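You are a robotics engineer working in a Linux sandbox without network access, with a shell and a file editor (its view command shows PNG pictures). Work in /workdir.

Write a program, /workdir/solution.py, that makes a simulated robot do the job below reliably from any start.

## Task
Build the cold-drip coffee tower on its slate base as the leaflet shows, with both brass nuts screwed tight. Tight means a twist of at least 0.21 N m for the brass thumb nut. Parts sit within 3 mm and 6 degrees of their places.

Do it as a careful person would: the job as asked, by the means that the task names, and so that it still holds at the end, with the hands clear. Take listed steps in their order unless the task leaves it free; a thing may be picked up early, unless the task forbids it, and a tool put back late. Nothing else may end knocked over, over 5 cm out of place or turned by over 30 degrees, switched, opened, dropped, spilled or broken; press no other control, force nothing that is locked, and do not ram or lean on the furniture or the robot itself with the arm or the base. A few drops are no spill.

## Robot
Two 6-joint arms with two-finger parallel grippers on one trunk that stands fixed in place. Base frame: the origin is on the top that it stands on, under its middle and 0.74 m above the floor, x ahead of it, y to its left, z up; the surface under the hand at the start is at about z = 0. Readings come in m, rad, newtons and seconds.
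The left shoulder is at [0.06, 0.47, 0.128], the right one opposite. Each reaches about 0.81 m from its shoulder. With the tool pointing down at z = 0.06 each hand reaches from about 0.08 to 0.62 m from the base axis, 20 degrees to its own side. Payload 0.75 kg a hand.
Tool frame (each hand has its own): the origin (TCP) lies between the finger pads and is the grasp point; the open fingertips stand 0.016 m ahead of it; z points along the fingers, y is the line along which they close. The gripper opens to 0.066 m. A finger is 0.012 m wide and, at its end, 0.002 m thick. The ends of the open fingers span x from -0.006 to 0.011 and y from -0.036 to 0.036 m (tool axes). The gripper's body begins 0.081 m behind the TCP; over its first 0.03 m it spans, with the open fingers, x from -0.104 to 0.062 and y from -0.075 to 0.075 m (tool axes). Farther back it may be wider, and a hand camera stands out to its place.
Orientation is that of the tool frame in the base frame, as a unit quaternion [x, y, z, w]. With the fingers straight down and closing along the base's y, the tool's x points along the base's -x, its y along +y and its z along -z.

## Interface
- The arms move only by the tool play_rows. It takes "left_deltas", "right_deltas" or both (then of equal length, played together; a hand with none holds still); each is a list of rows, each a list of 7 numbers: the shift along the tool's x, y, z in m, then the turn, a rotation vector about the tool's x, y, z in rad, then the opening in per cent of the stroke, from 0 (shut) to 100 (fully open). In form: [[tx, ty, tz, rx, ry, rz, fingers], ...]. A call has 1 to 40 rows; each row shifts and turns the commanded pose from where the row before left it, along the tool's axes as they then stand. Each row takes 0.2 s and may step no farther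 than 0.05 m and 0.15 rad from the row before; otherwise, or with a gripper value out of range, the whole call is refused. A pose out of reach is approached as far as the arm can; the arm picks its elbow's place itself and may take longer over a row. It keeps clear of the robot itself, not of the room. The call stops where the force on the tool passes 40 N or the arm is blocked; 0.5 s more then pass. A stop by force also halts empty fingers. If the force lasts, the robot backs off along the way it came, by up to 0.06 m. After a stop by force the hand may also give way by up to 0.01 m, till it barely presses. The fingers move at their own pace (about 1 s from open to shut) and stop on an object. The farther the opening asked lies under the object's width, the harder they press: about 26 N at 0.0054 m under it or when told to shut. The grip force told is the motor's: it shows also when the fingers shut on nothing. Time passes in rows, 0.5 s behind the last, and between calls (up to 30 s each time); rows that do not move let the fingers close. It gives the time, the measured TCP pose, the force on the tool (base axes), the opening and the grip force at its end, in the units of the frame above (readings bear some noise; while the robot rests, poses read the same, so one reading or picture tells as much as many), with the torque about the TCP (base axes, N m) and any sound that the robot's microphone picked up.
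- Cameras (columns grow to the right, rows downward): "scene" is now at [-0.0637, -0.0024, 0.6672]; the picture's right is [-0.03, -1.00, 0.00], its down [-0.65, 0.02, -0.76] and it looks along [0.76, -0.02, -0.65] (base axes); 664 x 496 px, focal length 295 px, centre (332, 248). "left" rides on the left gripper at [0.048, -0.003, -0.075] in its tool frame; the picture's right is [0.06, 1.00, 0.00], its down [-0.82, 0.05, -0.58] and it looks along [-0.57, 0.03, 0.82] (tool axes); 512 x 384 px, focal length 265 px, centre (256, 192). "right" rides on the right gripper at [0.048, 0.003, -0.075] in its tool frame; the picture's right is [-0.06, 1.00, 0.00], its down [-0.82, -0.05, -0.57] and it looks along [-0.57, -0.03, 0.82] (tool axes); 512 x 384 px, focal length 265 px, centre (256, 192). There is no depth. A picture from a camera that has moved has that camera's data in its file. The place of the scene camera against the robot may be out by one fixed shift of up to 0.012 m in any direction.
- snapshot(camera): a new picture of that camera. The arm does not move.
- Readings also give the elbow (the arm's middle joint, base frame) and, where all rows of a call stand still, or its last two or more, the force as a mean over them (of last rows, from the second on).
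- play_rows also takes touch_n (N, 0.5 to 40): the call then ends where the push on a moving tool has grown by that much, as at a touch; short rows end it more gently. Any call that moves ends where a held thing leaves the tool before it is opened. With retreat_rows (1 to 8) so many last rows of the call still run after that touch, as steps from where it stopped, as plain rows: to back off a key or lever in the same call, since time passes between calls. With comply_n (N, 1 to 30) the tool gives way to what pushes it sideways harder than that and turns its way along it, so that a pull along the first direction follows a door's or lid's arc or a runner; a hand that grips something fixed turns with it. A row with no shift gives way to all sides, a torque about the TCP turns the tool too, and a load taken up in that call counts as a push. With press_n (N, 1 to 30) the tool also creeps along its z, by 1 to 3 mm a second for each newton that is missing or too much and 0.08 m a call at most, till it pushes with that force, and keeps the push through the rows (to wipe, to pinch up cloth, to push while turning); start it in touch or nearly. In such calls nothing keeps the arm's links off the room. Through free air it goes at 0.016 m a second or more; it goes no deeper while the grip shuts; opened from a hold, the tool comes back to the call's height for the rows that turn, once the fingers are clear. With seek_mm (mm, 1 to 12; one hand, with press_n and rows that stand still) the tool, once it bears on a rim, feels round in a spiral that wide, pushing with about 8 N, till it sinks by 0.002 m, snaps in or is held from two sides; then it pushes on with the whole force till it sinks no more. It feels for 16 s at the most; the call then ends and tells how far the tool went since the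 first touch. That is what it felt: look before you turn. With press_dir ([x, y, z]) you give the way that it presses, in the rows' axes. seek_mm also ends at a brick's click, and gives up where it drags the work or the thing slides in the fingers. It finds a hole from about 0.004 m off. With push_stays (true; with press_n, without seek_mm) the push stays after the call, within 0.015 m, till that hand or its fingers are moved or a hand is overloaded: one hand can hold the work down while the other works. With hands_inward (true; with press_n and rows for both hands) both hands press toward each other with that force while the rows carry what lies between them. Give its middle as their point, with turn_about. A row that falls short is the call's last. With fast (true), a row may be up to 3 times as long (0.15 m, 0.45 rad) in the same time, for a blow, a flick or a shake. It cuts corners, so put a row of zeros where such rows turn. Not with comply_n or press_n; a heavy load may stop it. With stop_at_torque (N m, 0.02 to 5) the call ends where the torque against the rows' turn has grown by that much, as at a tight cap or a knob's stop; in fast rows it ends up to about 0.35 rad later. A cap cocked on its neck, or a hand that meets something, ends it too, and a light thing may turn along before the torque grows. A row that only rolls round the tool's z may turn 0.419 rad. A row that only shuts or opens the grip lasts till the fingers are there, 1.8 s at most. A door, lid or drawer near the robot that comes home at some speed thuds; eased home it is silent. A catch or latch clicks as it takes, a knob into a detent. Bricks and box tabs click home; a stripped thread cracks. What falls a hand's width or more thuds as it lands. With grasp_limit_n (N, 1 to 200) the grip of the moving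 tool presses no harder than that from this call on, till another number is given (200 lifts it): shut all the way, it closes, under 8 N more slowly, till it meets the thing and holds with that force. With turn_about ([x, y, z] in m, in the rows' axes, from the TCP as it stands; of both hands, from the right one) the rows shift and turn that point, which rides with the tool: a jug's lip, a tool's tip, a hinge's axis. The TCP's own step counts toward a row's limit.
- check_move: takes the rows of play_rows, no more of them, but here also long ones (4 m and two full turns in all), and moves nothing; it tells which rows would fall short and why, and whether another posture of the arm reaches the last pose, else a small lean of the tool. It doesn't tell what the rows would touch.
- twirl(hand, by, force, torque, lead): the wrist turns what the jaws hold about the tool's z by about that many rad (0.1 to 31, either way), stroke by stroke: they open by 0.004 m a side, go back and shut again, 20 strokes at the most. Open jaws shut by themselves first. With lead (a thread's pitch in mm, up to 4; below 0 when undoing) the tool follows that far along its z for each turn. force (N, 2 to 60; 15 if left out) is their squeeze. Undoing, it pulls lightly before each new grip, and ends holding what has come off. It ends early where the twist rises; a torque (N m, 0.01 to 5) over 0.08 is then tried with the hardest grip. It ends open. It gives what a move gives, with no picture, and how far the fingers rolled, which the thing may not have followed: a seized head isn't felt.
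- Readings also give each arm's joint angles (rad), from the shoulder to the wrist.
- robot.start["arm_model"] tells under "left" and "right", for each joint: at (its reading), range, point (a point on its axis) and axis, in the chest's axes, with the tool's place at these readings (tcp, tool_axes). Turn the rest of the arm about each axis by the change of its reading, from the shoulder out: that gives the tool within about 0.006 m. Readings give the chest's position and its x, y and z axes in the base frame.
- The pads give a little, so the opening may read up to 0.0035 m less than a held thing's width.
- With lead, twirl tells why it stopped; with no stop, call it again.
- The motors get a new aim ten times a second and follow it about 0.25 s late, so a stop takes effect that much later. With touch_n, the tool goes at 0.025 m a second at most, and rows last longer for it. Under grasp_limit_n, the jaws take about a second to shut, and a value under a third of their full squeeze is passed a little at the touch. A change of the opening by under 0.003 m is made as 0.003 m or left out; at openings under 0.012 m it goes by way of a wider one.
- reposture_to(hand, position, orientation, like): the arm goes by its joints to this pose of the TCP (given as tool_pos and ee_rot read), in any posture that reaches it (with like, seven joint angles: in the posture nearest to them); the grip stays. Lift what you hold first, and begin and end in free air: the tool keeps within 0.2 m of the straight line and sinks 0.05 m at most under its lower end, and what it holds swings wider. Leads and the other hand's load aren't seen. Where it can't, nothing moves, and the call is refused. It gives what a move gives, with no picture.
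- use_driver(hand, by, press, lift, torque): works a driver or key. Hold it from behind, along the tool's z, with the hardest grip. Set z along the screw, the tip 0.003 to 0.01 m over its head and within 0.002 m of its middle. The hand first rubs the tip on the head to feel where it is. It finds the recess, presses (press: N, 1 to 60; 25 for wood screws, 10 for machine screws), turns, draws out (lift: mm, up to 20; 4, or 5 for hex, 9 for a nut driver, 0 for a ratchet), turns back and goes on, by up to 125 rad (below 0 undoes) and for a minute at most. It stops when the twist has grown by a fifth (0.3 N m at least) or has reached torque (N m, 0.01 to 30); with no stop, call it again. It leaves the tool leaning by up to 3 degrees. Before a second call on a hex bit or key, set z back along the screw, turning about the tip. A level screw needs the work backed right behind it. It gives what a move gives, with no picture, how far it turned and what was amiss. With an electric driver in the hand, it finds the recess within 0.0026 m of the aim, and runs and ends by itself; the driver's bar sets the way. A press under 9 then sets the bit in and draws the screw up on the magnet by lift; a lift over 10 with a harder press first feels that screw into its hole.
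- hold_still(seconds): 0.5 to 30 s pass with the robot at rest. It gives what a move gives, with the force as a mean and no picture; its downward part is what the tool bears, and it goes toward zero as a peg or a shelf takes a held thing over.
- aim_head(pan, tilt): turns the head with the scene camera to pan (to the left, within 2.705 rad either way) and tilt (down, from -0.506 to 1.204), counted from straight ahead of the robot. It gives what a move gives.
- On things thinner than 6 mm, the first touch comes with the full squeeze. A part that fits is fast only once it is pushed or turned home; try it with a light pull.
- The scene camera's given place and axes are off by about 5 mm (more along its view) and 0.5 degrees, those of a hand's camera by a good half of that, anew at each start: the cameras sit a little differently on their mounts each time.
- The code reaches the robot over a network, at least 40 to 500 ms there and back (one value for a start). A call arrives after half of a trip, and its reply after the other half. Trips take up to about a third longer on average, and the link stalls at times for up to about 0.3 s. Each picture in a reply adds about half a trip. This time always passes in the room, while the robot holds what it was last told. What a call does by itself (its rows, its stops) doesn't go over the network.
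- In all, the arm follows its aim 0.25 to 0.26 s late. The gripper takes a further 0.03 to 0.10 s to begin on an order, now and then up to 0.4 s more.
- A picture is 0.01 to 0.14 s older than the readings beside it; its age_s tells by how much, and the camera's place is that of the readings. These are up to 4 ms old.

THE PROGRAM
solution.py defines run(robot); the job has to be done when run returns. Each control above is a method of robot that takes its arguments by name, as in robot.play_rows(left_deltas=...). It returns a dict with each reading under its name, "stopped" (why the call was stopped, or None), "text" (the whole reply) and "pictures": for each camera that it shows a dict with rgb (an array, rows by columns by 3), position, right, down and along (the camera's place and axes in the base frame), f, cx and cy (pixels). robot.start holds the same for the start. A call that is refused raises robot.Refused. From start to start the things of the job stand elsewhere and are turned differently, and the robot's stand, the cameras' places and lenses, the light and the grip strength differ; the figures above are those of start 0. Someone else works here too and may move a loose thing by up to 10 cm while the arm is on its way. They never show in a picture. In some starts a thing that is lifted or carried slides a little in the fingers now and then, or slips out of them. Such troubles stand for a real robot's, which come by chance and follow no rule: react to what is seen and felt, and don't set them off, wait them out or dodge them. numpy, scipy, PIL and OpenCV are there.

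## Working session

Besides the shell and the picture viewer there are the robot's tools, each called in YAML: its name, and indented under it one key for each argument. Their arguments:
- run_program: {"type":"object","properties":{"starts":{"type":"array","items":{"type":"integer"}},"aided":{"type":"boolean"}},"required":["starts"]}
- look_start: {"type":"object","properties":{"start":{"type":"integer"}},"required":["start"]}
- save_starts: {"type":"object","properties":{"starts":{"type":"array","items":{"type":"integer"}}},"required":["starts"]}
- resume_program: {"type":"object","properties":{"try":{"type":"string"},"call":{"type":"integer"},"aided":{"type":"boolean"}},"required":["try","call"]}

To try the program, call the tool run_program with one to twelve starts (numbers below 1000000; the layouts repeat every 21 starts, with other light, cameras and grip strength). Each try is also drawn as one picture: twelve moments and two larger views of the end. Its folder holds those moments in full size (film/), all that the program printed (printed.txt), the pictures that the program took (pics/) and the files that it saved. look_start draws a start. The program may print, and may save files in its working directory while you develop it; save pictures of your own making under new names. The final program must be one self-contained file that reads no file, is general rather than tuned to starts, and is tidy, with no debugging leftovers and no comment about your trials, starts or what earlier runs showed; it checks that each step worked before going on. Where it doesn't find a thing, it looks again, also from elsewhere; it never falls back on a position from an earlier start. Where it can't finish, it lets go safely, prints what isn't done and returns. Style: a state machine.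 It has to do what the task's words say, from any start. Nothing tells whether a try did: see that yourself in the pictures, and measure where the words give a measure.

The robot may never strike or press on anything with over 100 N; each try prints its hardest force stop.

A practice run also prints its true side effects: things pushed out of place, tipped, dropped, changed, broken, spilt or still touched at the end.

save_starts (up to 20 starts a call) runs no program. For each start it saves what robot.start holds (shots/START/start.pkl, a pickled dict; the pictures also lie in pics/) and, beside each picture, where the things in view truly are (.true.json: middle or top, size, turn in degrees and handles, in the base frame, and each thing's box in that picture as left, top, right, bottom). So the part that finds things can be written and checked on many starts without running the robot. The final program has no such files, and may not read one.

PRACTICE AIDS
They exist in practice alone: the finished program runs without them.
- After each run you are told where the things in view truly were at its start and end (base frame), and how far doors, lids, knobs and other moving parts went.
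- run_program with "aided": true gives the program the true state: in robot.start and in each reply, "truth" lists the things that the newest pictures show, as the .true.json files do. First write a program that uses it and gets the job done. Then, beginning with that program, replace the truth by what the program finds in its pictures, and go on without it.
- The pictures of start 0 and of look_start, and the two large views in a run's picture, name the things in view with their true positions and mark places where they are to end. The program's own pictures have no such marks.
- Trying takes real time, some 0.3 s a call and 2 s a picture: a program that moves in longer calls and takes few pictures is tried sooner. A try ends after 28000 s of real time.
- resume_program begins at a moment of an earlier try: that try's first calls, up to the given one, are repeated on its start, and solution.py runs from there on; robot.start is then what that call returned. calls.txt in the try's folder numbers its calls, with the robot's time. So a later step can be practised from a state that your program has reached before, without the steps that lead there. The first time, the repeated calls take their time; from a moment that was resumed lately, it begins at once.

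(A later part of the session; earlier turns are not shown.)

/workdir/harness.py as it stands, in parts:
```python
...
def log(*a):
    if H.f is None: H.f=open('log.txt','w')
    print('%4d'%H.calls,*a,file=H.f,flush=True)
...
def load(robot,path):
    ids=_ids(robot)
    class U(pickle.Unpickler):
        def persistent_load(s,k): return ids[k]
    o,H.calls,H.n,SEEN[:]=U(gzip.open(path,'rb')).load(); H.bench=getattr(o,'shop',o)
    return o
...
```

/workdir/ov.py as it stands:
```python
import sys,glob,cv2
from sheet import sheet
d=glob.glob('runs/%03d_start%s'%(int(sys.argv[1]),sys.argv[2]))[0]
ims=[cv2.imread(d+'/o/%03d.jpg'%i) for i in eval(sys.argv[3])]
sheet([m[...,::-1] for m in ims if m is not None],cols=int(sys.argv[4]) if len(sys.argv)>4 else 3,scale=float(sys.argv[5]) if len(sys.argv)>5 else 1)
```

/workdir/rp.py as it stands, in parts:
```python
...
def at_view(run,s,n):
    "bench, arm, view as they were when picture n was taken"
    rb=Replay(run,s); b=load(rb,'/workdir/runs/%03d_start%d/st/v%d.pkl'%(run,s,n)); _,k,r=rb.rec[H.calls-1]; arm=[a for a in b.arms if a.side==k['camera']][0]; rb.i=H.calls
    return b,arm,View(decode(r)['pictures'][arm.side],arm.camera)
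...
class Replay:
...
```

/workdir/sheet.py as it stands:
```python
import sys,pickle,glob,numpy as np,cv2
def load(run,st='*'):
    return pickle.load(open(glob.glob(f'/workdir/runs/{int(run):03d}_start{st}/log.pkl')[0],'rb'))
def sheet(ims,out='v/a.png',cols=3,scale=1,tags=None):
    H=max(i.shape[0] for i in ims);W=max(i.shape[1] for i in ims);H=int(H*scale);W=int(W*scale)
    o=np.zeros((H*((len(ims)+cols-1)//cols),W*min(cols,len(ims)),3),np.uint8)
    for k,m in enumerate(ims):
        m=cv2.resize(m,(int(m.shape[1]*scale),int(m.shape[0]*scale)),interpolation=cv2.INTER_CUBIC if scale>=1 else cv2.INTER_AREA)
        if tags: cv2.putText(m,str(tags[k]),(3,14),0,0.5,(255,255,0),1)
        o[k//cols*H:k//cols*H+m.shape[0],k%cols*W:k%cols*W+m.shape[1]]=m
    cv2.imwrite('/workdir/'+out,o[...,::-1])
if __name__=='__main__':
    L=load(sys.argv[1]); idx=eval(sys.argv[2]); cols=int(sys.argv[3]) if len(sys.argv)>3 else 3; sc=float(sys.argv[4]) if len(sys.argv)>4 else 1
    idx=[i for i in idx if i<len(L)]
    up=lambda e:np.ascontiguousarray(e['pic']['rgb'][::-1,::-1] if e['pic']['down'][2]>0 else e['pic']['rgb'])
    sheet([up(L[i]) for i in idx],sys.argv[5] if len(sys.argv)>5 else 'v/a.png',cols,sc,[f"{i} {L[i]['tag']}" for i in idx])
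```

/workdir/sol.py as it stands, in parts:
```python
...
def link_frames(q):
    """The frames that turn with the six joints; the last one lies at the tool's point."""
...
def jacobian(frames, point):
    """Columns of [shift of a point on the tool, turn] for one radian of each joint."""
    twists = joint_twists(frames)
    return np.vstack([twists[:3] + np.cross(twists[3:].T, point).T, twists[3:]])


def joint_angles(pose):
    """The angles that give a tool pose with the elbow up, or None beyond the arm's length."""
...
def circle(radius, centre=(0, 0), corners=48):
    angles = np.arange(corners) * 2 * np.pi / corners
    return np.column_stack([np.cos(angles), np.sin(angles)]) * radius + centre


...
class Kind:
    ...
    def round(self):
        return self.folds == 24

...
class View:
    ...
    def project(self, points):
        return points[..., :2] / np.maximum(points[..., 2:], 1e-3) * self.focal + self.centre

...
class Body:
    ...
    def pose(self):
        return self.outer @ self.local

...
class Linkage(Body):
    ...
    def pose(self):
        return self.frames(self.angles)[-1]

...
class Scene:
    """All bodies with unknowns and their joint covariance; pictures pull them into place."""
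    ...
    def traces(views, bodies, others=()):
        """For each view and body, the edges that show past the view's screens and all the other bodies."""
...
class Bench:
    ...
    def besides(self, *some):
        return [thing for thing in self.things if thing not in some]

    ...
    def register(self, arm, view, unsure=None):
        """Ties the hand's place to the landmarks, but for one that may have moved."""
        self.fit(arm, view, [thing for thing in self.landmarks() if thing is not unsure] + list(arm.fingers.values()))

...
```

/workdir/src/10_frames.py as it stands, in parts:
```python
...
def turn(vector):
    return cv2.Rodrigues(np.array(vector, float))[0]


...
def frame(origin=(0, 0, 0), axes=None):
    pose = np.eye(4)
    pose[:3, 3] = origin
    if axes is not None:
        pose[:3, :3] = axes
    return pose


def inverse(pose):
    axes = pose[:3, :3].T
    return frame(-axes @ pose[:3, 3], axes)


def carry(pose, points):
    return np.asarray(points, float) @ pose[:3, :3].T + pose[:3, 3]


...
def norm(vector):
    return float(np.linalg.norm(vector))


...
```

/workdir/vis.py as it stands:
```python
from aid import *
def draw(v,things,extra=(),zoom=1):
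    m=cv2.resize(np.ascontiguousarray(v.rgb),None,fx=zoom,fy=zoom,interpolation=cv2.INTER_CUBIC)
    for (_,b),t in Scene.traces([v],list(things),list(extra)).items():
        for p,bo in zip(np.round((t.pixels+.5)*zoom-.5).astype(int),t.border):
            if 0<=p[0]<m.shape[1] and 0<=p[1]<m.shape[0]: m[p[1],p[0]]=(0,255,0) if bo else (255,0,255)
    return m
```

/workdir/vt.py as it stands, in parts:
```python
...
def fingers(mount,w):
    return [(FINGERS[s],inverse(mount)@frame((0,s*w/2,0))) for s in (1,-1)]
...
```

```bash
cd /workdir && for s in 9 4; do grep -v "nudge\|LOWER\|leaflet tilt" runs/027_start$s/log.txt | cut -c1-110 | head -26; done; python3 ov.py 27 9 "[3,4,9,10,12,19]" 3 0.9
```

```text
   0 ===== SURVEY post pic 0 t 0 cpu 0
   2 sweep leaflet 0.72
   7 sweep leaflet 0.66
   7 sweep base 0.80
   7 sweep frame board 0.78
   7 sweep glassware board 0.62
   9 fit 3 sup 0.92 len 551
   9 fit 3 sup 0.63 len 2169 | 0.83 base tilt 0.0 err [ 7.4  1.5 -0.7] ttilt 0
  11 fit 4 sup 0.87 len 552
  11 fit 4 sup 0.81 len 1379 | 0.83 base tilt 0.0 err [ 7.4  1.5 -0.7] ttilt 0
  13 fit 5 sup 0.94 len 552
  13 fit 5 sup 0.64 len 2308 | 0.85 base tilt 0.0 err [ 7.4  1.5 -0.7] ttilt 0
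  15 fit 6 sup 0.91 len 552
  15 fit 6 sup 0.61 len 2505 | 0.81 base tilt 0.0 err [ 7.4  1.5 -0.7] ttilt 0
  17 fit 7 sup 0.90 len 552
  17 fit 7 sup 0.62 len 2341 | 0.78 base tilt 0.0 err [ 7.4  1.5 -0.7] ttilt 0
  19 fit 8 sup 0.96 len 552
  19 fit 8 sup 0.60 len 1563
  22 fit 9 sup 0.95 len 583
  22 fit 9 sup 0.44 len 1391 | 0.15 base tilt 0.0 err [-0.7 -2.5 -0.7] ttilt 0
  24 fit 10 sup 0.93 len 583
  24 fit 10 sup 0.44 len 2059 | 0.23 base tilt 0.0 err [-0.5 -2.4 -0.7] ttilt 0
  26 fit 11 sup 0.94 len 583
  26 fit 11 sup 0.73 len 1672 | 0.82 base tilt 0.0 err [-0.5 -2.1 -0.7] ttilt 0
  28 fit 12 sup 0.94 len 583
  28 fit 12 sup 0.64 len 1009 | 0.11 base tilt 0.0 err [-0.5 -2.1 -0.7] ttilt 0
   0 ===== SURVEY post pic 0 t 0 cpu 0
   2 sweep leaflet 0.58
   6 sweep leaflet 0.57
   6 sweep base 0.81
   6 sweep frame board 0.77
   6 sweep glassware board 0.62
   8 fit 3 sup 0.95 len 570
   8 fit 3 sup 0.68 len 2553 | 0.88 base tilt 0.0 err [22.5 -4.6 -0.7] ttilt 0
  10 fit 4 sup 0.95 len 570
  10 fit 4 sup 0.84 len 1565 | 0.86 base tilt 0.0 err [22.5 -4.6 -0.7] ttilt 0
  12 fit 5 sup 0.92 len 569
  12 fit 5 sup 0.67 len 2107 | 0.86 base tilt 0.0 err [22.5 -4.6 -0.7] ttilt 0
  14 fit 6 sup 0.90 len 569
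  14 fit 6 sup 0.65 len 2272 | 0.85 base tilt 0.0 err [22.5 -4.6 -0.7] ttilt 0
  16 fit 7 sup 0.92 len 569
  16 fit 7 sup 0.67 len 1953 | 0.86 base tilt 0.0 err [22.5 -4.6 -0.7] ttilt 0
  18 fit 8 sup 0.95 len 569
  18 fit 8 sup 0.67 len 1312
  21 fit 9 sup 0.96 len 635
  21 fit 9 sup 0.78 len 1904 | 0.84 base tilt 0.0 err [ 0.  -0.4 -0.7] ttilt 0
  23 fit 10 sup 0.93 len 634
  23 fit 10 sup 0.74 len 2174 | 0.85 base tilt 0.0 err [ 0.1 -0.3 -0.7] ttilt 0
  25 fit 11 sup 0.90 len 634
  25 fit 11 sup 0.71 len 1945 | 0.86 base tilt 0.0 err [ 0.  -0.2 -0.7] ttilt 0
  27 fit 12 sup 0.92 len 634
  27 fit 12 sup 0.85 len 1446 | 0.87 base tilt 0.0 err [ 0.   0.  -0.7] ttilt 0
```

View /workdir/v/a.png

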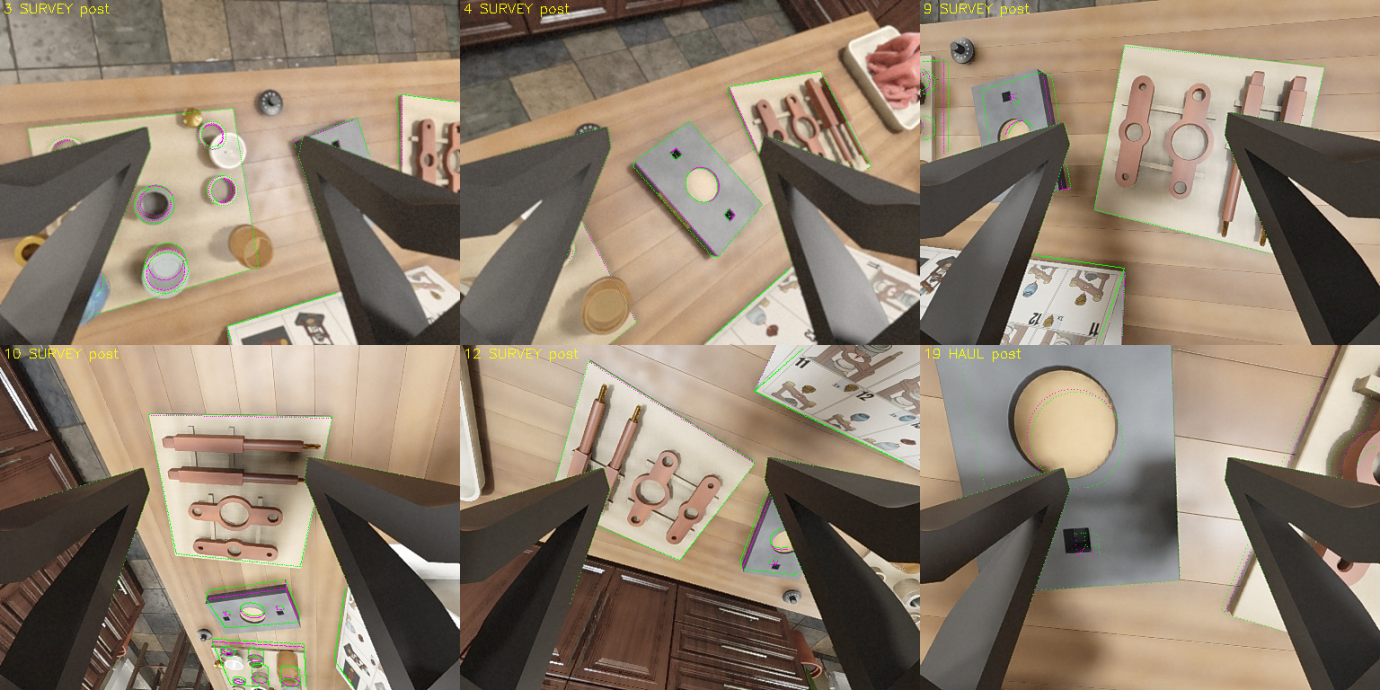

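```bash
cd /workdir && export OMP_NUM_THREADS=1; awk '/===== PUT wide/{f=1} f' runs/027_start7/log.txt | cut -c1-170 | head -48; python3 ov.py 27 7 "[55,56,57,58,59,60]" 3 0.9
```

```text
 243 ===== PUT wide shelf pic 64 t 777 cpu 266
 243 PUTTING  2.6 b -44 l 29 r1 q3 2.01 q4 -0.62 q5 0.74
 245 fit 65 sup 0.81 len 1043 | 0.81 wide shelf tilt 0.7 err [-1.   0.6 -0.1] ttilt 1 grasp [ 1.5  0.  -0.5 -0.   1.1 -0.1]
 245 fit 65 sup 0.81 len 1043 | 0.81 wide shelf tilt 0.7 err [-1.   0.6 -0.1] ttilt 1 grasp [ 1.5  0.  -0.5 -0.   1.1 -0.1]
 245 fit 65 sup 0.88 len 661
 245 audit 65
 247 fit 66 sup 0.80 len 1043 | 0.80 wide shelf tilt 0.1 err [-1.   1.  -0.2] ttilt 1 grasp [ 1.4  0.  -0.7 -0.   1.4 -0.1]
 247 fit 66 sup 0.80 len 1043 | 0.80 wide shelf tilt 0.1 err [-1.   1.  -0.2] ttilt 1 grasp [ 1.4  0.  -0.7 -0.   1.4 -0.1]
 247 fit 66 sup 0.88 len 529
 248    nudge miss [ 0.8 -0.1  0.4 -0.1  0.2 -0.1] z 19.4 F [0.7 1.  2.9] lead [-3.1 10.8  7.8 -0.3 -6.3 -0.9]
 249    LOWER miss [ 0.9  0.   0.8 -0.8  0.7 -0.4] z 13.7 F [1.2 1.  2.2] lead [-2.5 10.9  5.3  0.6 -2.8 -2.7]
 250    LOWER miss [-0.5  0.1 -0.8 -1.4  1.2 -0.6] z 10.2 F [0.2 0.2 5. ] lead [ 1.9 12.6  9.9 -8.7 -1.   8.3]
 251    LOWER miss [-1.3  0.6 -4.5 -1.3  2.  -1.2] z 9.0 F [-0.6  1.1 13.3] lead [-0.2 21.   9.9  4.8 -6.4  5.6]
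 252    LOWER miss [-2.8  1.  -8.1 -1.7  3.2 -2.1] z 7.5 F [-1.3  0.7 18. ] lead [-1.8 26.5 14.1  9.8 -9.7 13.3]
 253    LOWER miss [-3.8  1.  -9.6 -2.1  4.2 -2.5] z 7.1 F [-3.2  1.6 21.4] lead [-1.2 29.7 14.6 13.9 -7.6 13.5]
 255 grip 45.8 -> 46.0 force 0.0
 257   TRUTH MOVED wide tower shelf ([0.448, -0.39, 0.028], 1) -> [0.451, -0.392, 0.013] 0
 257 fit 67 sup 0.91 len 897
 257 fit 67 sup 0.85 len 1317 | 0.85 wide shelf tilt 0.1 err [-0.5 -0.1  0.3] ttilt 0
 257 ===== PLAN wide shelf pic 67 t 806 cpu 267
 257 ===== TAKE wide shelf pic 67 t 806 cpu 270
 257 WAY wide shelf tilt 0.1 err [-0.5 -0.1  0.3] ttilt 0 right 21.0  2.3 b 136 l 29 r1 q3 1.68 q4  0.48 q5 1.38 Place
 259 fit 68 sup 0.93 len 937
 259 audit 68 wide shelf 0.66
 259 fit 68 sup 0.84 len 1299 | 0.84 wide shelf tilt 0.9 err [-0.5 -0.1  0.4] ttilt 0
 261 fit 69 sup 0.81 len 1597 | 0.81 wide shelf tilt 0.6 err [-0.5 -0.1  0.4] ttilt 0
 265 grip 0.0 -> 30.8 force 32.9
 267 fit 70 sup 0.82 len 1068 | 0.82 wide shelf tilt 0.6 err [ 0.8 -0.6  0.1] ttilt 0 grasp [-0.7 -0.1 -0.8 -0.7  0.8  0.3]
 267 fit 70 sup 0.82 len 1068 | 0.82 wide shelf tilt 0.6 err [ 0.8 -0.6  0.1] ttilt 0 grasp [-0.7 -0.1 -0.8 -0.7  0.8  0.3]
 267 fit 70 sup 0.86 len 554
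 267 ===== PUT wide shelf pic 70 t 829 cpu 270
 267 PUTTING  2.8 b-133 l 29 r1 q3 2.09 q4 -0.02 q5 1.30
 269 fit 71 sup 0.75 len 1063 | 0.75 wide shelf tilt 0.7 err [0.5 0.8 0.1] ttilt 1 grasp [-0.7 -0.1 -0.9 -0.8  0.9  0.3]
 269 fit 71 sup 0.75 len 1063 | 0.75 wide shelf tilt 0.7 err [0.5 0.8 0.1] ttilt 1 grasp [-0.7 -0.1 -0.9 -0.8  0.9  0.3]
 269 fit 71 sup 0.80 len 641
 269 audit 71
 271 fit 72 sup 0.74 len 1072 | 0.74 wide shelf tilt 0.3 err [0.  0.1 0.2] ttilt 1 grasp [-0.7 -0.1 -1.  -1.   1.1  0.2]
 271 fit 72 sup 0.74 len 1072 | 0.74 wide shelf tilt 0.3 err [0.  0.1 0.2] ttilt 1 grasp [-0.7 -0.1 -1.  -1.   1.1  0.2]
 271 fit 72 sup 0.87 len 435
 272    nudge miss [-0.4  0.9 -0.4 -0.1  0.1 -0. ] z 12.4 F [1.5 0.9 3.5] lead [ 0.6 10.3  8.1 -1.2 -5.5  2.5]
 273    nudge miss [-0.2  1.   0.1 -0.1  0.1 -0. ] z 11.9 F [-1.  -0.2  2.1] lead [ 2.5  9.7  4.8  3.  -2.   1.2]
 274    nudge miss [-0.5  0.5  0.9 -0.2  0.1  0.1] z 11.1 F [-2.6 -2.7 -0.1] lead [ 2.8  8.5 -5.9  1.9  2.9  1.2]
 275    LOWER miss [-1.2 -0.8  0.2 -0.5  0.7  0.1] z 5.9 F [ 1.2 -0.4  2.8] lead [ 0.1  5.4 15.  -0.7 -6.9 -2.4]
 276    LOWER miss [-0.9 -1.1 -0.9 -0.7  0.9  0. ] z 2.0 F [5.5 2.6 7.6] lead [-1.   8.8 15.2 -2.9 -9.5 -1.3]
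 277    LOWER miss [-1.3 -1.1 -5.7 -1.2  1.6 -0.2] z 1.8 F [ 2.7  3.2 26.3] lead [ -1.3  23.4  15.8  -2.  -18.2   1.8]
 278    LOWER miss [ -1.   -1.5 -10.2  -2.1   2.9  -0.4] z 2.0 F [ 2.1  2.1 36.5] lead [ -3.4  35.6  17.8  -0.8 -29.2   3.8]
 280 grip 45.8 -> 45.5 force 0.1
 282   TRUTH MOVED wide tower shelf ([0.306, -0.32, 0.019], 1) -> [0.308, -0.319, 0.005] 0
```

View /workdir/v/a.png

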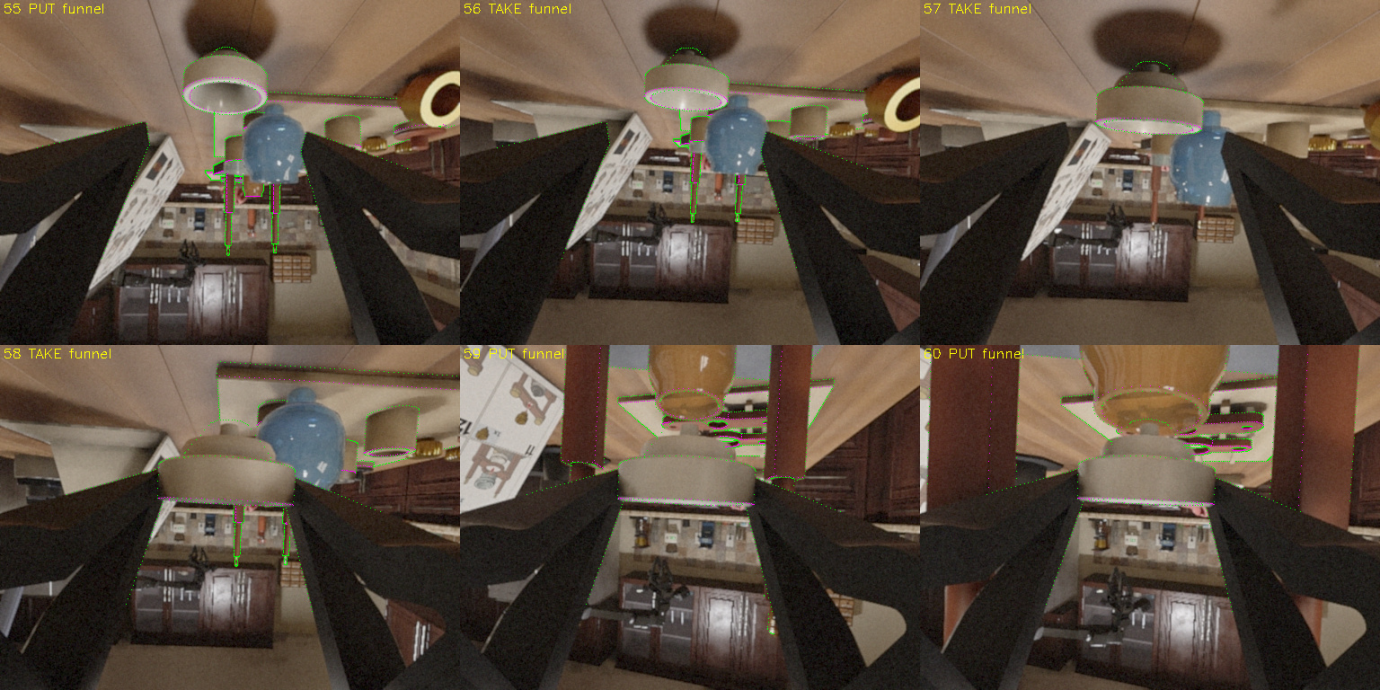

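```bash
cd /workdir && export OMP_NUM_THREADS=1; cat > t.py <<'EOF'
from rp import *
import re
X=[];Y=[];Z=[]
for s in (0,4,5,7,9,12):
    st,rec=pickle.load(open('runs/027_start%d/rec.pkl'%s,'rb'))
    for l in open('runs/027_start%d/log.txt'%s):
        if 'lead [' in l:
            n,k,r=rec[int(l.split()[0])-1]; h='left' if 'left_deltas' in k else 'right'
            q=np.delete(r[h+'_joint angles'],2)*JOINT_SIGNS[h]; f=link_frames(q); J=jacobian(f,f[-1][:3,3]); Jw=jacobian(f,f[3][:3,3])
            X.append(np.array(re.findall(r'-?\d+\.\d*',l.split('lead')[1]),float)/1e3); Y.append(-J.T@np.r_[r[h+'_force'],r[h+'_wrist_torque']]); Z.append(np.r_[r[h+'_force'],r[h+'_wrist_torque']])
X,Y,Z=map(np.array,(X,Y,Z)); np.set_printoptions(precision=2)
for i in range(6):
    o=np.argsort(X[:,i]); e=(np.array([0,.005,.015,.04,.1,.25,.5,.75,.9,.96,.985,.995,1])*len(o)).astype(int)
    print(i,' '.join('%.0f:%.2f'%(X[o[a:b],i].mean()*1e3,Y[o[a:b],i].mean()) for a,b in zip(e,e[1:])))
for s,c in ((0,57),(4,61),(4,89),(5,55),(7,52),(7,83),(12,64)):
    j=load(Replay(27,s),'runs/027_start%d/st/j%d.pkl'%(s,c)); a=min(j.shop.arms,key=lambda a:a.pose[2,3]); print(s,'tip z',min(carry(f.pose,f.solid.corners)[:,2].min() for f in a.fingers.values())*1e3)
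st,rec=pickle.load(open('runs/027_start9/rec.pkl','rb')); h='right'; Q=lambda r:np.delete(r[h+'_joint angles'],2)*JOINT_SIGNS[h]
C=link_frames(Q(rec[56][2]))[-1]
for row in rec[57][1]['right_deltas']: C=C@frame(row[:3],turn(row[3:6]))
r=rec[57][2]; f=link_frames(Q(r)); print((joint_angles(C)-Q(r))*1e3,-jacobian(f,f[-1][:3,3]).T@np.r_[r[h+'_force'],r[h+'_wrist_torque']])
EOF
python3 t.py; awk '/===== TAKE nut/{f=1} f' runs/027_start4/log.txt | cut -c1-150 | grep -v nudge | head -70
```

```text
0 -8:-0.29 -6:-0.46 -4:-0.50 -3:0.10 -2:-0.17 -0:0.01 1:0.12 3:0.19 5:0.71 6:0.78 7:1.24 8:0.80
1 -14:-2.71 -14:-3.14 -13:-1.99 -12:-1.94 -10:-1.29 4:0.68 11:1.39 15:4.12 18:5.44 21:5.52 27:7.65 34:8.63
2 -14:-0.09 -9:-1.04 -7:-0.22 -5:-0.49 -2:-0.09 3:0.52 8:1.55 13:2.66 18:2.96 21:3.93 25:2.38 27:3.14
3 -38:-0.66 -26:-1.40 -19:-0.87 -13:-0.53 -7:-0.34 -3:-0.20 1:-0.08 3:-0.03 7:-0.00 11:-0.03 17:-0.02 38:0.10
4 -34:-3.28 -25:-2.11 -16:-0.76 -11:-0.14 -7:-0.12 -3:-0.03 0:0.29 3:0.60 6:1.01 9:1.55 12:1.91 17:1.91
5 -36:-0.04 -22:-0.10 -17:-0.08 -12:-0.03 -6:-0.02 -2:-0.00 1:0.01 5:0.03 9:0.02 14:0.02 18:0.07 37:0.12
0 tip z 26.03109344933782
4 tip z 25.291617292327157
4 tip z 25.735669975633105
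5 tip z 25.521061388946944
7 tip z 25.463903309077594
7 tip z 25.49921399894683
12 tip z 26.424814756077048
[ 90.81  -2.52  20.74  19.35  11.97 -19.46] [ 5.73  8.2   9.87  2.07  3.57 -0.38]
 377 ===== TAKE nut pic 89 t 1162 cpu 288
 377 WAY nut tilt 6.6 err [0.  0.7 1.3] ttilt 0 left 5.7  2.0 b -91 l 43 r0 q3 0.94 q4 -0.72 q5 1.24 Seat
 380 fit 90 sup 0.75 len 3733 | 0.76 base tilt 0.0 err [ 0.1 -2.1 -0.7] ttilt 0
 380 audit 90 nut 0.60 nut 0.55
 380 fit 90 sup 0.71 len 218 | 0.71 nut tilt 1.5 err [-0.1  1.8  2.3] ttilt 0
 382 fit 91 sup 0.73 len 273 | 0.73 nut tilt 1.2 err [0.  1.5 2. ] ttilt 0
 391 grip 0.0 -> 27.1 force 32.6
 393 fit 92 sup 0.70 len 306 | 0.70 nut tilt 1.0 err [-0.2  3.7  1.9] ttilt 0 grasp [ 0.9 -0.3 -2.  -0.9 -0.4  0.5]
 393 fit 92 sup 0.56 len 246 | 0.56 nut tilt 4.1 err [-0.4 -5.6 -2.2] ttilt 0 grasp [-1.9 -0.4  8.1 -0.1  4.5  0. ]
 393 fit 92 sup 0.67 len 2644 | 0.60 base tilt 0.0 err [-0.1 -2.2 -0.7] ttilt 0
 393 ===== PUT nut pic 92 t 1210 cpu 290
 393 PUTTING  3.1 b -44 l 49 r0 q3 0.67 q4  0.00 q5 0.91
 395 fit 93 sup 0.65 len 306 | 0.65 nut tilt 0.5 err [-2.1  1.9  1.1] ttilt 1 grasp [ 0.8 -0.3 -1.8 -0.6 -1.1  0.3]
 395 fit 93 sup 0.65 len 306 | 0.65 nut tilt 0.5 err [-2.1  1.9  1.1] ttilt 1 grasp [ 0.8 -0.3 -1.8 -0.6 -1.1  0.3]
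 395 fit 93 sup 0.81 len 1701
 395 audit 93
 397 fit 94 sup 0.69 len 310 | 0.69 nut tilt 0.4 err [-2.1  2.1  1.5] ttilt 2 grasp [ 1.  -0.2 -2.2 -0.7 -0.9  0.4]
 397 fit 94 sup 0.62 len 251 | 0.62 nut tilt 5.0 err [ 3.4 -3.2 -2.2] ttilt 2 grasp [-1.4 -0.3  6.2 -0.5  3.9  0.1]
 397 fit 94 sup 0.79 len 1841
 403    LOWER miss [ 1.1  0.1 -2.4 -0.2 -0.5 -0. ] z 232.6 F [-6.3  5.1 -3.4] lead [ 1.9  3.5  7.4  1.2 -8.4  2. ]
 404    LOWER miss [ 0.   1.2 -4.9 -0.  -0.3 -0. ] z 230.1 F [-7.5  6.3 -0.8] lead [2.5 5.2 9.  0.5 1.1 3.5]
 405    LOWER miss [ -0.    1.2 -10.    0.1  -0.4  -0. ] z 230.1 F [-7.6  5.7  0.3] lead [ 1.6  4.8 24.7  4.2 -6.8  3.5]
 406    LOWER miss [ -1.3   1.9 -10.2   0.6   0.   -0.1] z 230.3 F [ 4.8 -3.2  8. ] lead [ 0.6  9.8 10.4  5.4 12.9  4.2]
 408 fit 95 sup 0.67 len 306 | 0.67 nut tilt 0.6 err [-1.7  1.9  1.1] ttilt 1 grasp [ 0.8 -0.4 -1.9 -0.7 -1.   0.2]
 408 fit 95 sup 0.66 len 287 | 0.66 nut tilt 1.3 err [-0.5  1.1  0.7] ttilt 1 grasp [ 0.2 -0.2 -0.6 -0.8 -1.8  0.4]
 408 fit 95 sup 0.79 len 1890
 414    LOWER miss [ 0.8 -0.  -2.6 -0.1 -0.3  0. ] z 230.4 F [-2.4  2.8 -0.1] lead [ 1.6  3.8  5.7  0.8 -6.   1.1]
 415    LOWER miss [-1.1  1.2 -7.5  0.2  0.3  0. ] z 230.3 F [-1.2  0.6  4. ] lead [ 1.2  4.2 16.3  0.6  2.5 -0.2]
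 416    LOWER miss [-1.8  1.6 -9.9  0.4  0.5 -0. ] z 230.2 F [ 8.2 -7.3 10.8] lead [ 1.   7.8 12.2  0.1 12.1  0.5]
 418 fit 96 sup 0.67 len 306 | 0.67 nut tilt 0.2 err [-1.9  2.1  1.1] ttilt 2 grasp [ 0.8 -0.3 -1.9 -0.7 -0.9  0.3]
 418 fit 96 sup 0.65 len 287 | 0.65 nut tilt 1.4 err [-0.5  0.9  0.5] ttilt 2 grasp [ 0.  -0.2 -0.2 -0.7 -2.1  0.2]
 418 fit 96 sup 0.80 len 1889
 420    LOWER miss [ 0.5  0.2 -3.4 -0.4 -0.4  0.2] z 230.4 F [-9.8  8.  -4.3] lead [  0.7  -3.7  24.9   1.8 -18.1  -2.7]
 421    LOWER miss [-0.8  0.6 -8.4 -0.   0.   0.2] z 230.4 F [ 7.1 -6.6  8.6] lead [ 0.4  9.1  8.1  1.6  6.  -2.8]
 422    LOWER miss [-0.3  0.2 -9.9  0.1 -0.   0.1] z 230.3 F [-1.6  1.   4.1] lead [-1.2 11.6  9.6  2.9  2.6 -1. ]
 424 fit 97 sup 0.63 len 306 | 0.63 nut tilt 0.7 err [-1.9  1.7  1.7] ttilt 2 grasp [ 0.8 -0.3 -2.  -0.7 -0.7  0.2]
 424 fit 97 sup 0.60 len 251 | 0.60 nut tilt 5.4 err [ 3.5 -3.5 -1.9] ttilt 2 grasp [-1.6 -0.3  6.3 -0.6  4.   0.1]
 424 fit 97 sup 0.79 len 1905
 425    LOWER miss [ 0.4  0.2 -4.6 -0.4 -0.7  0.2] z 231.7 F [ 0.5 -0.5  0.6] lead [ 0.   1.7  9.3  4.6 -5.1 -1. ]
 426    LOWER miss [-0.5  0.9 -8.2 -0.3 -0.4  0.2] z 230.3 F [-7.6  6.1 -0.6] lead [-1.1  5.3 17.9  4.3 -2.1 -2.2]
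 427    LOWER miss [ -1.8   1.9 -10.    0.   -0.1   0.2] z 230.3 F [ 6.2 -5.1  7.1] lead [-0.9  2.  24.2  3.7  3.6 -1.6]
 428    LOWER miss [-2.   2.  -9.9  0.2 -0.1  0.1] z 230.2 F [10.5 -9.4  9.1] lead [-0.7  1.  17.3  3.6  9.8  0.4]
 430 fit 98 sup 0.69 len 308 | 0.69 nut tilt 0.3 err [-2.   1.5  1. ] ttilt 2 grasp [ 0.8 -0.3 -2.1 -0.8 -0.3  0.1]
 430 fit 98 sup 0.52 len 251 | 0.52 nut tilt 10.8 err [ 8.4 -8.8 -1.1] ttilt 2 grasp [-7.6 -0.6 11.1 -1.  10.2 -1.4]
 430 fit 98 sup 0.79 len 1881
 436    LOWER miss [-0.1 -0.   4.1 -0.6 -0.9  0.1] z 227.1 F [ 6.4 -4.7  2.1] lead [ -2.3   7.6 -21.    3.8  14.   -0.8]
 437    LOWER miss [-0.1 -0.1 -2.8 -0.6 -1.   0.1] z 226.9 F [ 6.5 -5.4  3.2] lead [-2.1 -3.6  8.6  2.6 -5.7  0.6]
 438    LOWER miss [-2.4  0.5 -5.9 -0.2 -0.4 -0.3] z 225.0 F [ 9.2 -8.3 10. ] lead [-2.1  9.9 -2.1 -2.6 19.3  6.3]
 439    LOWER miss [ -2.5   0.5 -10.   -0.1  -0.   -0.3] z 225.0 F [ 1.9 -1.3  6.3] lead [-1.6  7.7 10.6 -5.5 12.5  6.6]
 440    LOWER miss [ -1.3  -0.5 -10.1  -0.1   0.1  -0.3] z 225.1 F [-3.2  3.5  2.7] lead [-1.4 18.2 -2.7 -5.4 16.   5.1]
 442 grip 42.1 -> 42.1 force 0.0
 444   TRUTH MOVED brass thumb nut ([0.585, 0.021, 0.239], 1) -> [0.581, 0.026, 0.233] 0
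 444 fit 99 sup 0.83 len 1902
 444 fit 99 sup 0.74 len 222 | 0.74 nut tilt 2.6 err [0.6 0.1 0.6] ttilt 0
 444 ===== PLAN nut pic 99 t 1328 cpu 292
 444 ===== SCREW nut pic 99 t 1328 cpu 292
 446 fit 100 sup 0.84 len 1637
 446 audit 100 nut 0.59
 446 fit 100 sup 0.74 len 227 | 0.74 nut tilt 3.0 err [-0.4  1.   1.1] ttilt 0
 448 fit 101 sup 0.70 len 294 | 0.70 nut tilt 2.3 err [-0.5  1.1  0.9] ttilt 0
 455 grip 0.0 -> 26.9 force 33.2
 456    stroke 6 True Tz 0.14 w 26.9 F [-10.1   6.1  -0.5] z 245.4
 458 grip 39.8 -> 40.0 force 0.0
 460 grip 0.0 -> 26.7 force 32.1
 461    stroke 6 True Tz 0.17 w 26.7 F [-9.6  6.3  0.6] z 243.5
 463 grip 39.8 -> 39.6 force 0.1
 466 grip 0.0 -> 26.7 force 33.3
 467    stroke 6 True Tz 0.20 w 26.7 F [-5.2  2.6  1. ] z 243.7
 469 grip 39.8 -> 39.6 force 0.1
 471 fit 102 sup 0.71 len 1498
```

```bash
cd /workdir && export OMP_NUM_THREADS=1; grep "=====\|PUTTING\|WAY\|PRINT\|ACCEPT" runs/027_start4/log.txt | sed -n '/ACCEPT/,$p' | cut -c1-140 | grep -v "=====" ; grep -n "stroke" runs/027_start4/log.txt | awk '{print $4,$5,$7}' | tr '\n' ';' | sed 's/True //g' | cut -c1-2000
cat > zoom.py <<'EOF'
# python3 zoom.py kind "[(run,start,view),...]" : crops with the model drawn as it stood after that view
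from rp import *
from sheet import sheet
def after_view(run,s,n):
    b,arm,v=at_view(run,s,n); arm_q=[(a.joints.angles,a.reply) for a in b.arms]; b2=load(b.robot,'/workdir/runs/%03d_start%d/st/v%d.pkl'%(run,s,n)); return b,arm,v
def crop(v,t,others,half=None,size=420):
    c=carry(inverse(v.camera.pose),t.centre); p=v.project(c); half=half or int(t.solid.radius/c[2]*v.focal*1.15); z=size/(2*half)
    M=np.array([[z,0,size/2-z*p[0]],[0,z,size/2-z*p[1]]]); m=cv2.warpAffine(np.ascontiguousarray((255*(v.rgb/255.)**.65).astype(np.uint8)),M,(size,size),flags=cv2.INTER_CUBIC)
    tr=Scene.traces([v],[t],others)[v,t]
    for q,bo in zip(tr.pixels@M[:,:2].T+M[:,2],tr.border): cv2.circle(m,tuple(np.round(q).astype(int).tolist()),1,(0,255,0) if bo else (255,0,255),-1)
    return m
if __name__=='__main__':
    os.chdir('/tmp/rp'); ims=[]
    for run,s,n in eval(sys.argv[2]):
        b,arm,v=at_view(run,s,n); t=min([t for t in b.things if t.kind.name==sys.argv[1]],key=lambda t:norm(t.centre-arm.pose[:3,3]))
        b.register(arm,v,t); b.fit(arm,v,[t]); ims.append(crop(v,t,b.besides(t)+list(arm.fingers.values())))
    sheet(ims,cols=int(sys.argv[3]) if len(sys.argv)>3 else 3)
EOF
python3 zoom.py nut "[(27,4,n) for n in (91,94,101,149,150,155)]"
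```

```text
 132 ACCEPT post tilt 0.4 err [ 1.2  2.4 -0.9] ttilt 0 miss [0.2 0.5 0.4] true miss [-0.5 -0.4 -0.4]
 132 PRINT The post is in place.
 132 WAY post tilt 89.5 err [ 0.2  0.6 -1.2] ttilt 90 right 6.3  4.3 b  -5 l 23 r0 q3 2.04 q4 -0.33 q5 0.50 Seat
 142 PUTTING  1.0 b  61 l 65 r1 q3 1.77 q4  1.87 q5 0.50
 158 ACCEPT post tilt 0.4 err [ 1.8  1.6 -1.1] ttilt 0 miss [1.1 0.2 0.2] true miss [-0.5 -0.6 -0.4]
 158 PRINT The post is in place.
 158 WAY carafe tilt 0.9 err [ 0.1  0.8 -0.4] ttilt 0 left 5.2  0.7 b  26 l 41 r1 q3 1.58 q4  0.88 q5 1.16 Seat
 172 PUTTING  2.4 b -27 l 44 r1 q3 0.81 q4  0.49 q5 0.75
 185 ACCEPT carafe tilt 1.3 err [ 0.8  0.4 -1.5] ttilt 0 miss [-0.3 -0.3 -0.2] true miss [ 0.  -1.  -0.4]
 185 PRINT The carafe is in place.
 185 WAY funnel tilt 1.9 err [0.7 0.  0.2] ttilt 0 left 4.0  1.6 b  32 l 51 r1 q3 1.25 q4  1.06 q5 1.23 Seat
 194 PUTTING  2.3 b -28 l 49 r1 q3 0.94 q4  0.61 q5 0.62
 213 ACCEPT funnel tilt 0.7 err [ 1.1  0.2 -2.2] ttilt 0 miss [ 1.2 -0.8 -0.5] true miss [ 1. -1. -0.]
 213 PRINT The funnel is in place.
 213 WAY wide shelf tilt 0.2 err [ 0.9 -0.4 -0.2] ttilt 0 right 3.7  2.0 b  -4 l 34 r0 q3 2.26 q4 -1.03 q5 0.44 Seat
 228 PUTTING  1.5 b  61 l 34 r0 q3 1.23 q4  0.34 q5 0.86
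 254 ACCEPT wide shelf tilt 0.4 err [ 0.7  0.4 -0.9] ttilt 0 miss [ 0.5 -0.5  1. ] true miss [1.  0.  0.2]
 254 PRINT The wide shelf is in place.
 254 WAY beaker tilt 2.0 err [-0.1  1.7 -0.1] ttilt 0 left 4.7  2.1 b  51 l 56 r1 q3 1.67 q4  1.04 q5 1.42 Seat
 269 PUTTING  2.3 b -27 l 58 r1 q3 1.03 q4  0.84 q5 0.54
 286 ACCEPT beaker tilt 0.2 err [-0.2 -0.6 -1.3] ttilt 0 miss [ 0.3 -0.5  0.6] true miss [ 1.  -1.   0.3]
 286 PRINT The beaker is in place.
 286 WAY sieve tilt 0.2 err [0.4 1.3 0.3] ttilt 0 left 4.4  0.7 b -70 l 62 r0 q3 1.45 q4 -1.13 q5 1.24 Seat
 296 PUTTING  1.9 b -27 l 62 r0 q3 1.03 q4  0.94 q5 0.53
 313 ACCEPT sieve tilt 0.6 err [ 0.3  1.2 -1.2] ttilt 0 miss [ 0.7 -0.4  0.9] true miss [ 1.  -2.   0.3]
 313 PRINT The sieve is in place.
 313 WAY spreader tilt 1.3 err [ 0.3  0.3 -1. ] ttilt 0 left 5.2  2.1 b -75 l 49 r0 q3 1.15 q4 -0.90 q5 0.88 Seat
 325 PUTTING  2.1 b -43 l 51 r0 q3 0.81 q4  0.16 q5 0.70
 339 ACCEPT spreader tilt 1.0 err [ 1.1  0.  -0.8] ttilt 0 miss [ 1.3 -1.4  1.3] true miss [ 1.  -3.   0.4]
 339 PRINT The spreader is in place.
 339 WAY narrow shelf tilt 0.4 err [-0.1  0.6 -0.2] ttilt 0 right 3.4  1.9 b  -4 l 44 r0 q3 2.04 q4 -1.26 q5 0.61 Seat
 352 PUTTING  1.2 b  63 l 44 r0 q3 1.06 q4  0.43 q5 0.90
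 377 ACCEPT narrow shelf tilt 0.2 err [ 1.   0.1 -0.5] ttilt 0 miss [0.5 0.9 1.4] true miss [0.  0.  0.2]
 377 PRINT The narrow shelf is in place.
 377 WAY nut tilt 6.6 err [0.  0.7 1.3] ttilt 0 left 5.7  2.0 b -91 l 43 r0 q3 0.94 q4 -0.72 q5 1.24 Seat
 393 PUTTING  3.1 b -44 l 49 r0 q3 0.67 q4  0.00 q5 0.91
1341 PRINT SCREW: the nut is stuck short of the shelf
1443 ACCEPT nut tilt 0.8 err [-0.7  0.7 -0.1] ttilt 0 miss [-1.6  1.  -5.7] true miss [ 0.5 -0.4 -7.3]
1443 PRINT The nut is in place.
1443 WAY nut tilt 2.0 err [0.3 0.7 0.7] ttilt 0 left 4.1  1.4 b -63 l 22 r1 q3 1.17 q4 -0.28 q5 1.02 Place
1453 PUTTING  0.7 b-105 l 24 r1 q3 1.49 q4 -0.39 q5 0.91
1470 WAY nut tilt 1.9 err [-0.3  1.   0.3] ttilt 0 right 2.0  1.4 b  89 l 40 r1 q3 1.48 q4  0.80 q5 0.58 Seat
1483 PUTTING  0.7 b  62 l 37 r1 q3 1.02 q4  0.32 q5 1.08
1542 PRINT PUT: the nut does not go down
1546 PUTTING  0.7 b  60 l 36 r1 q3 1.01 q4  0.29 q5 1.09
1606 PRINT PUT: the nut does not go down
6 0.14;6 0.17;6 0.20;6 0.17;6 0.08;7 0.13;7 0.01;7 0.16;7 0.11;7 0.15;6 0.17;6 0.07;7 0.18;7 0.13;7 0.18;7 0.17;6 0.19;7 0.17;7 0.17;6 0.18;7 0.13;7 0.15;7 0.18;7 0.18;7 0.14;7 0.17;7 0.14;7 0.20;6 0.14;7 0.18;6 0.21;6 0.15;7 False -0.01;17 0.18;7 0.16;7 -0.05;6 0.18;6 0.15;7 0.17;7 False 0.05;16 0.15;6 0.11;6 0.20;7 0.12;6 0.17;7 0.05;7 0.13;7 0.18;7 0.15;7 0.15;7 0.15;6 0.17;7 0.20;7 0.17;7 0.15;7 0.16;7 0.14;7 0.17;7 0.18;6 0.16;6 0.16;6 0.17;6 0.15;7 0.11;6 0.16;7 0.17;7 0.17;7 0.11;6 0.16;7 0.15;7 0.17;6 0.17;7 0.14;7 0.12;7 0.07;7 0.15;7 0.16;7 0.16;7 0.15;7 0.04;7 0.13;6 0.17;6 0.15;7 0.13;7 0.15;7 0.16;6 0.18;7 0.20;7 0.08;7 0.14;7 0.17;7 0.28;16 0.41;17 0.39;17 0.14;6 False 0.02;17 0.36;False Tz w;Tz w;Tz w;Tz w;False Tz w;Tz w;False Tz w;Tz w;Tz w;False Tz w;Tz w;Tz w;False Tz w;Tz w;Tz w;False Tz w;Tz w;Tz w;False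 Tz w;Tz w;False Tz w;Tz w;False Tz w;Tz w;False Tz w;Tz w;False Tz w;Tz w;False Tz w;Tz w;False Tz w;Tz w;False Tz w;Tz w;False Tz w;Tz w;Tz w;False Tz w;Tz w;False Tz w;Tz w;Tz w;False Tz w;Tz w;Tz w;False Tz w;Tz w;Tz w;Tz w;False Tz w;Tz w;Tz w;Tz w;Tz w;Tz w;False Tz w;Tz w;False Tz w;Tz w;False Tz w;False Tz w;False Tz w;Tz w;False Tz w;False Tz w;False Tz w;False Tz w;False Tz w;False Tz w;
```

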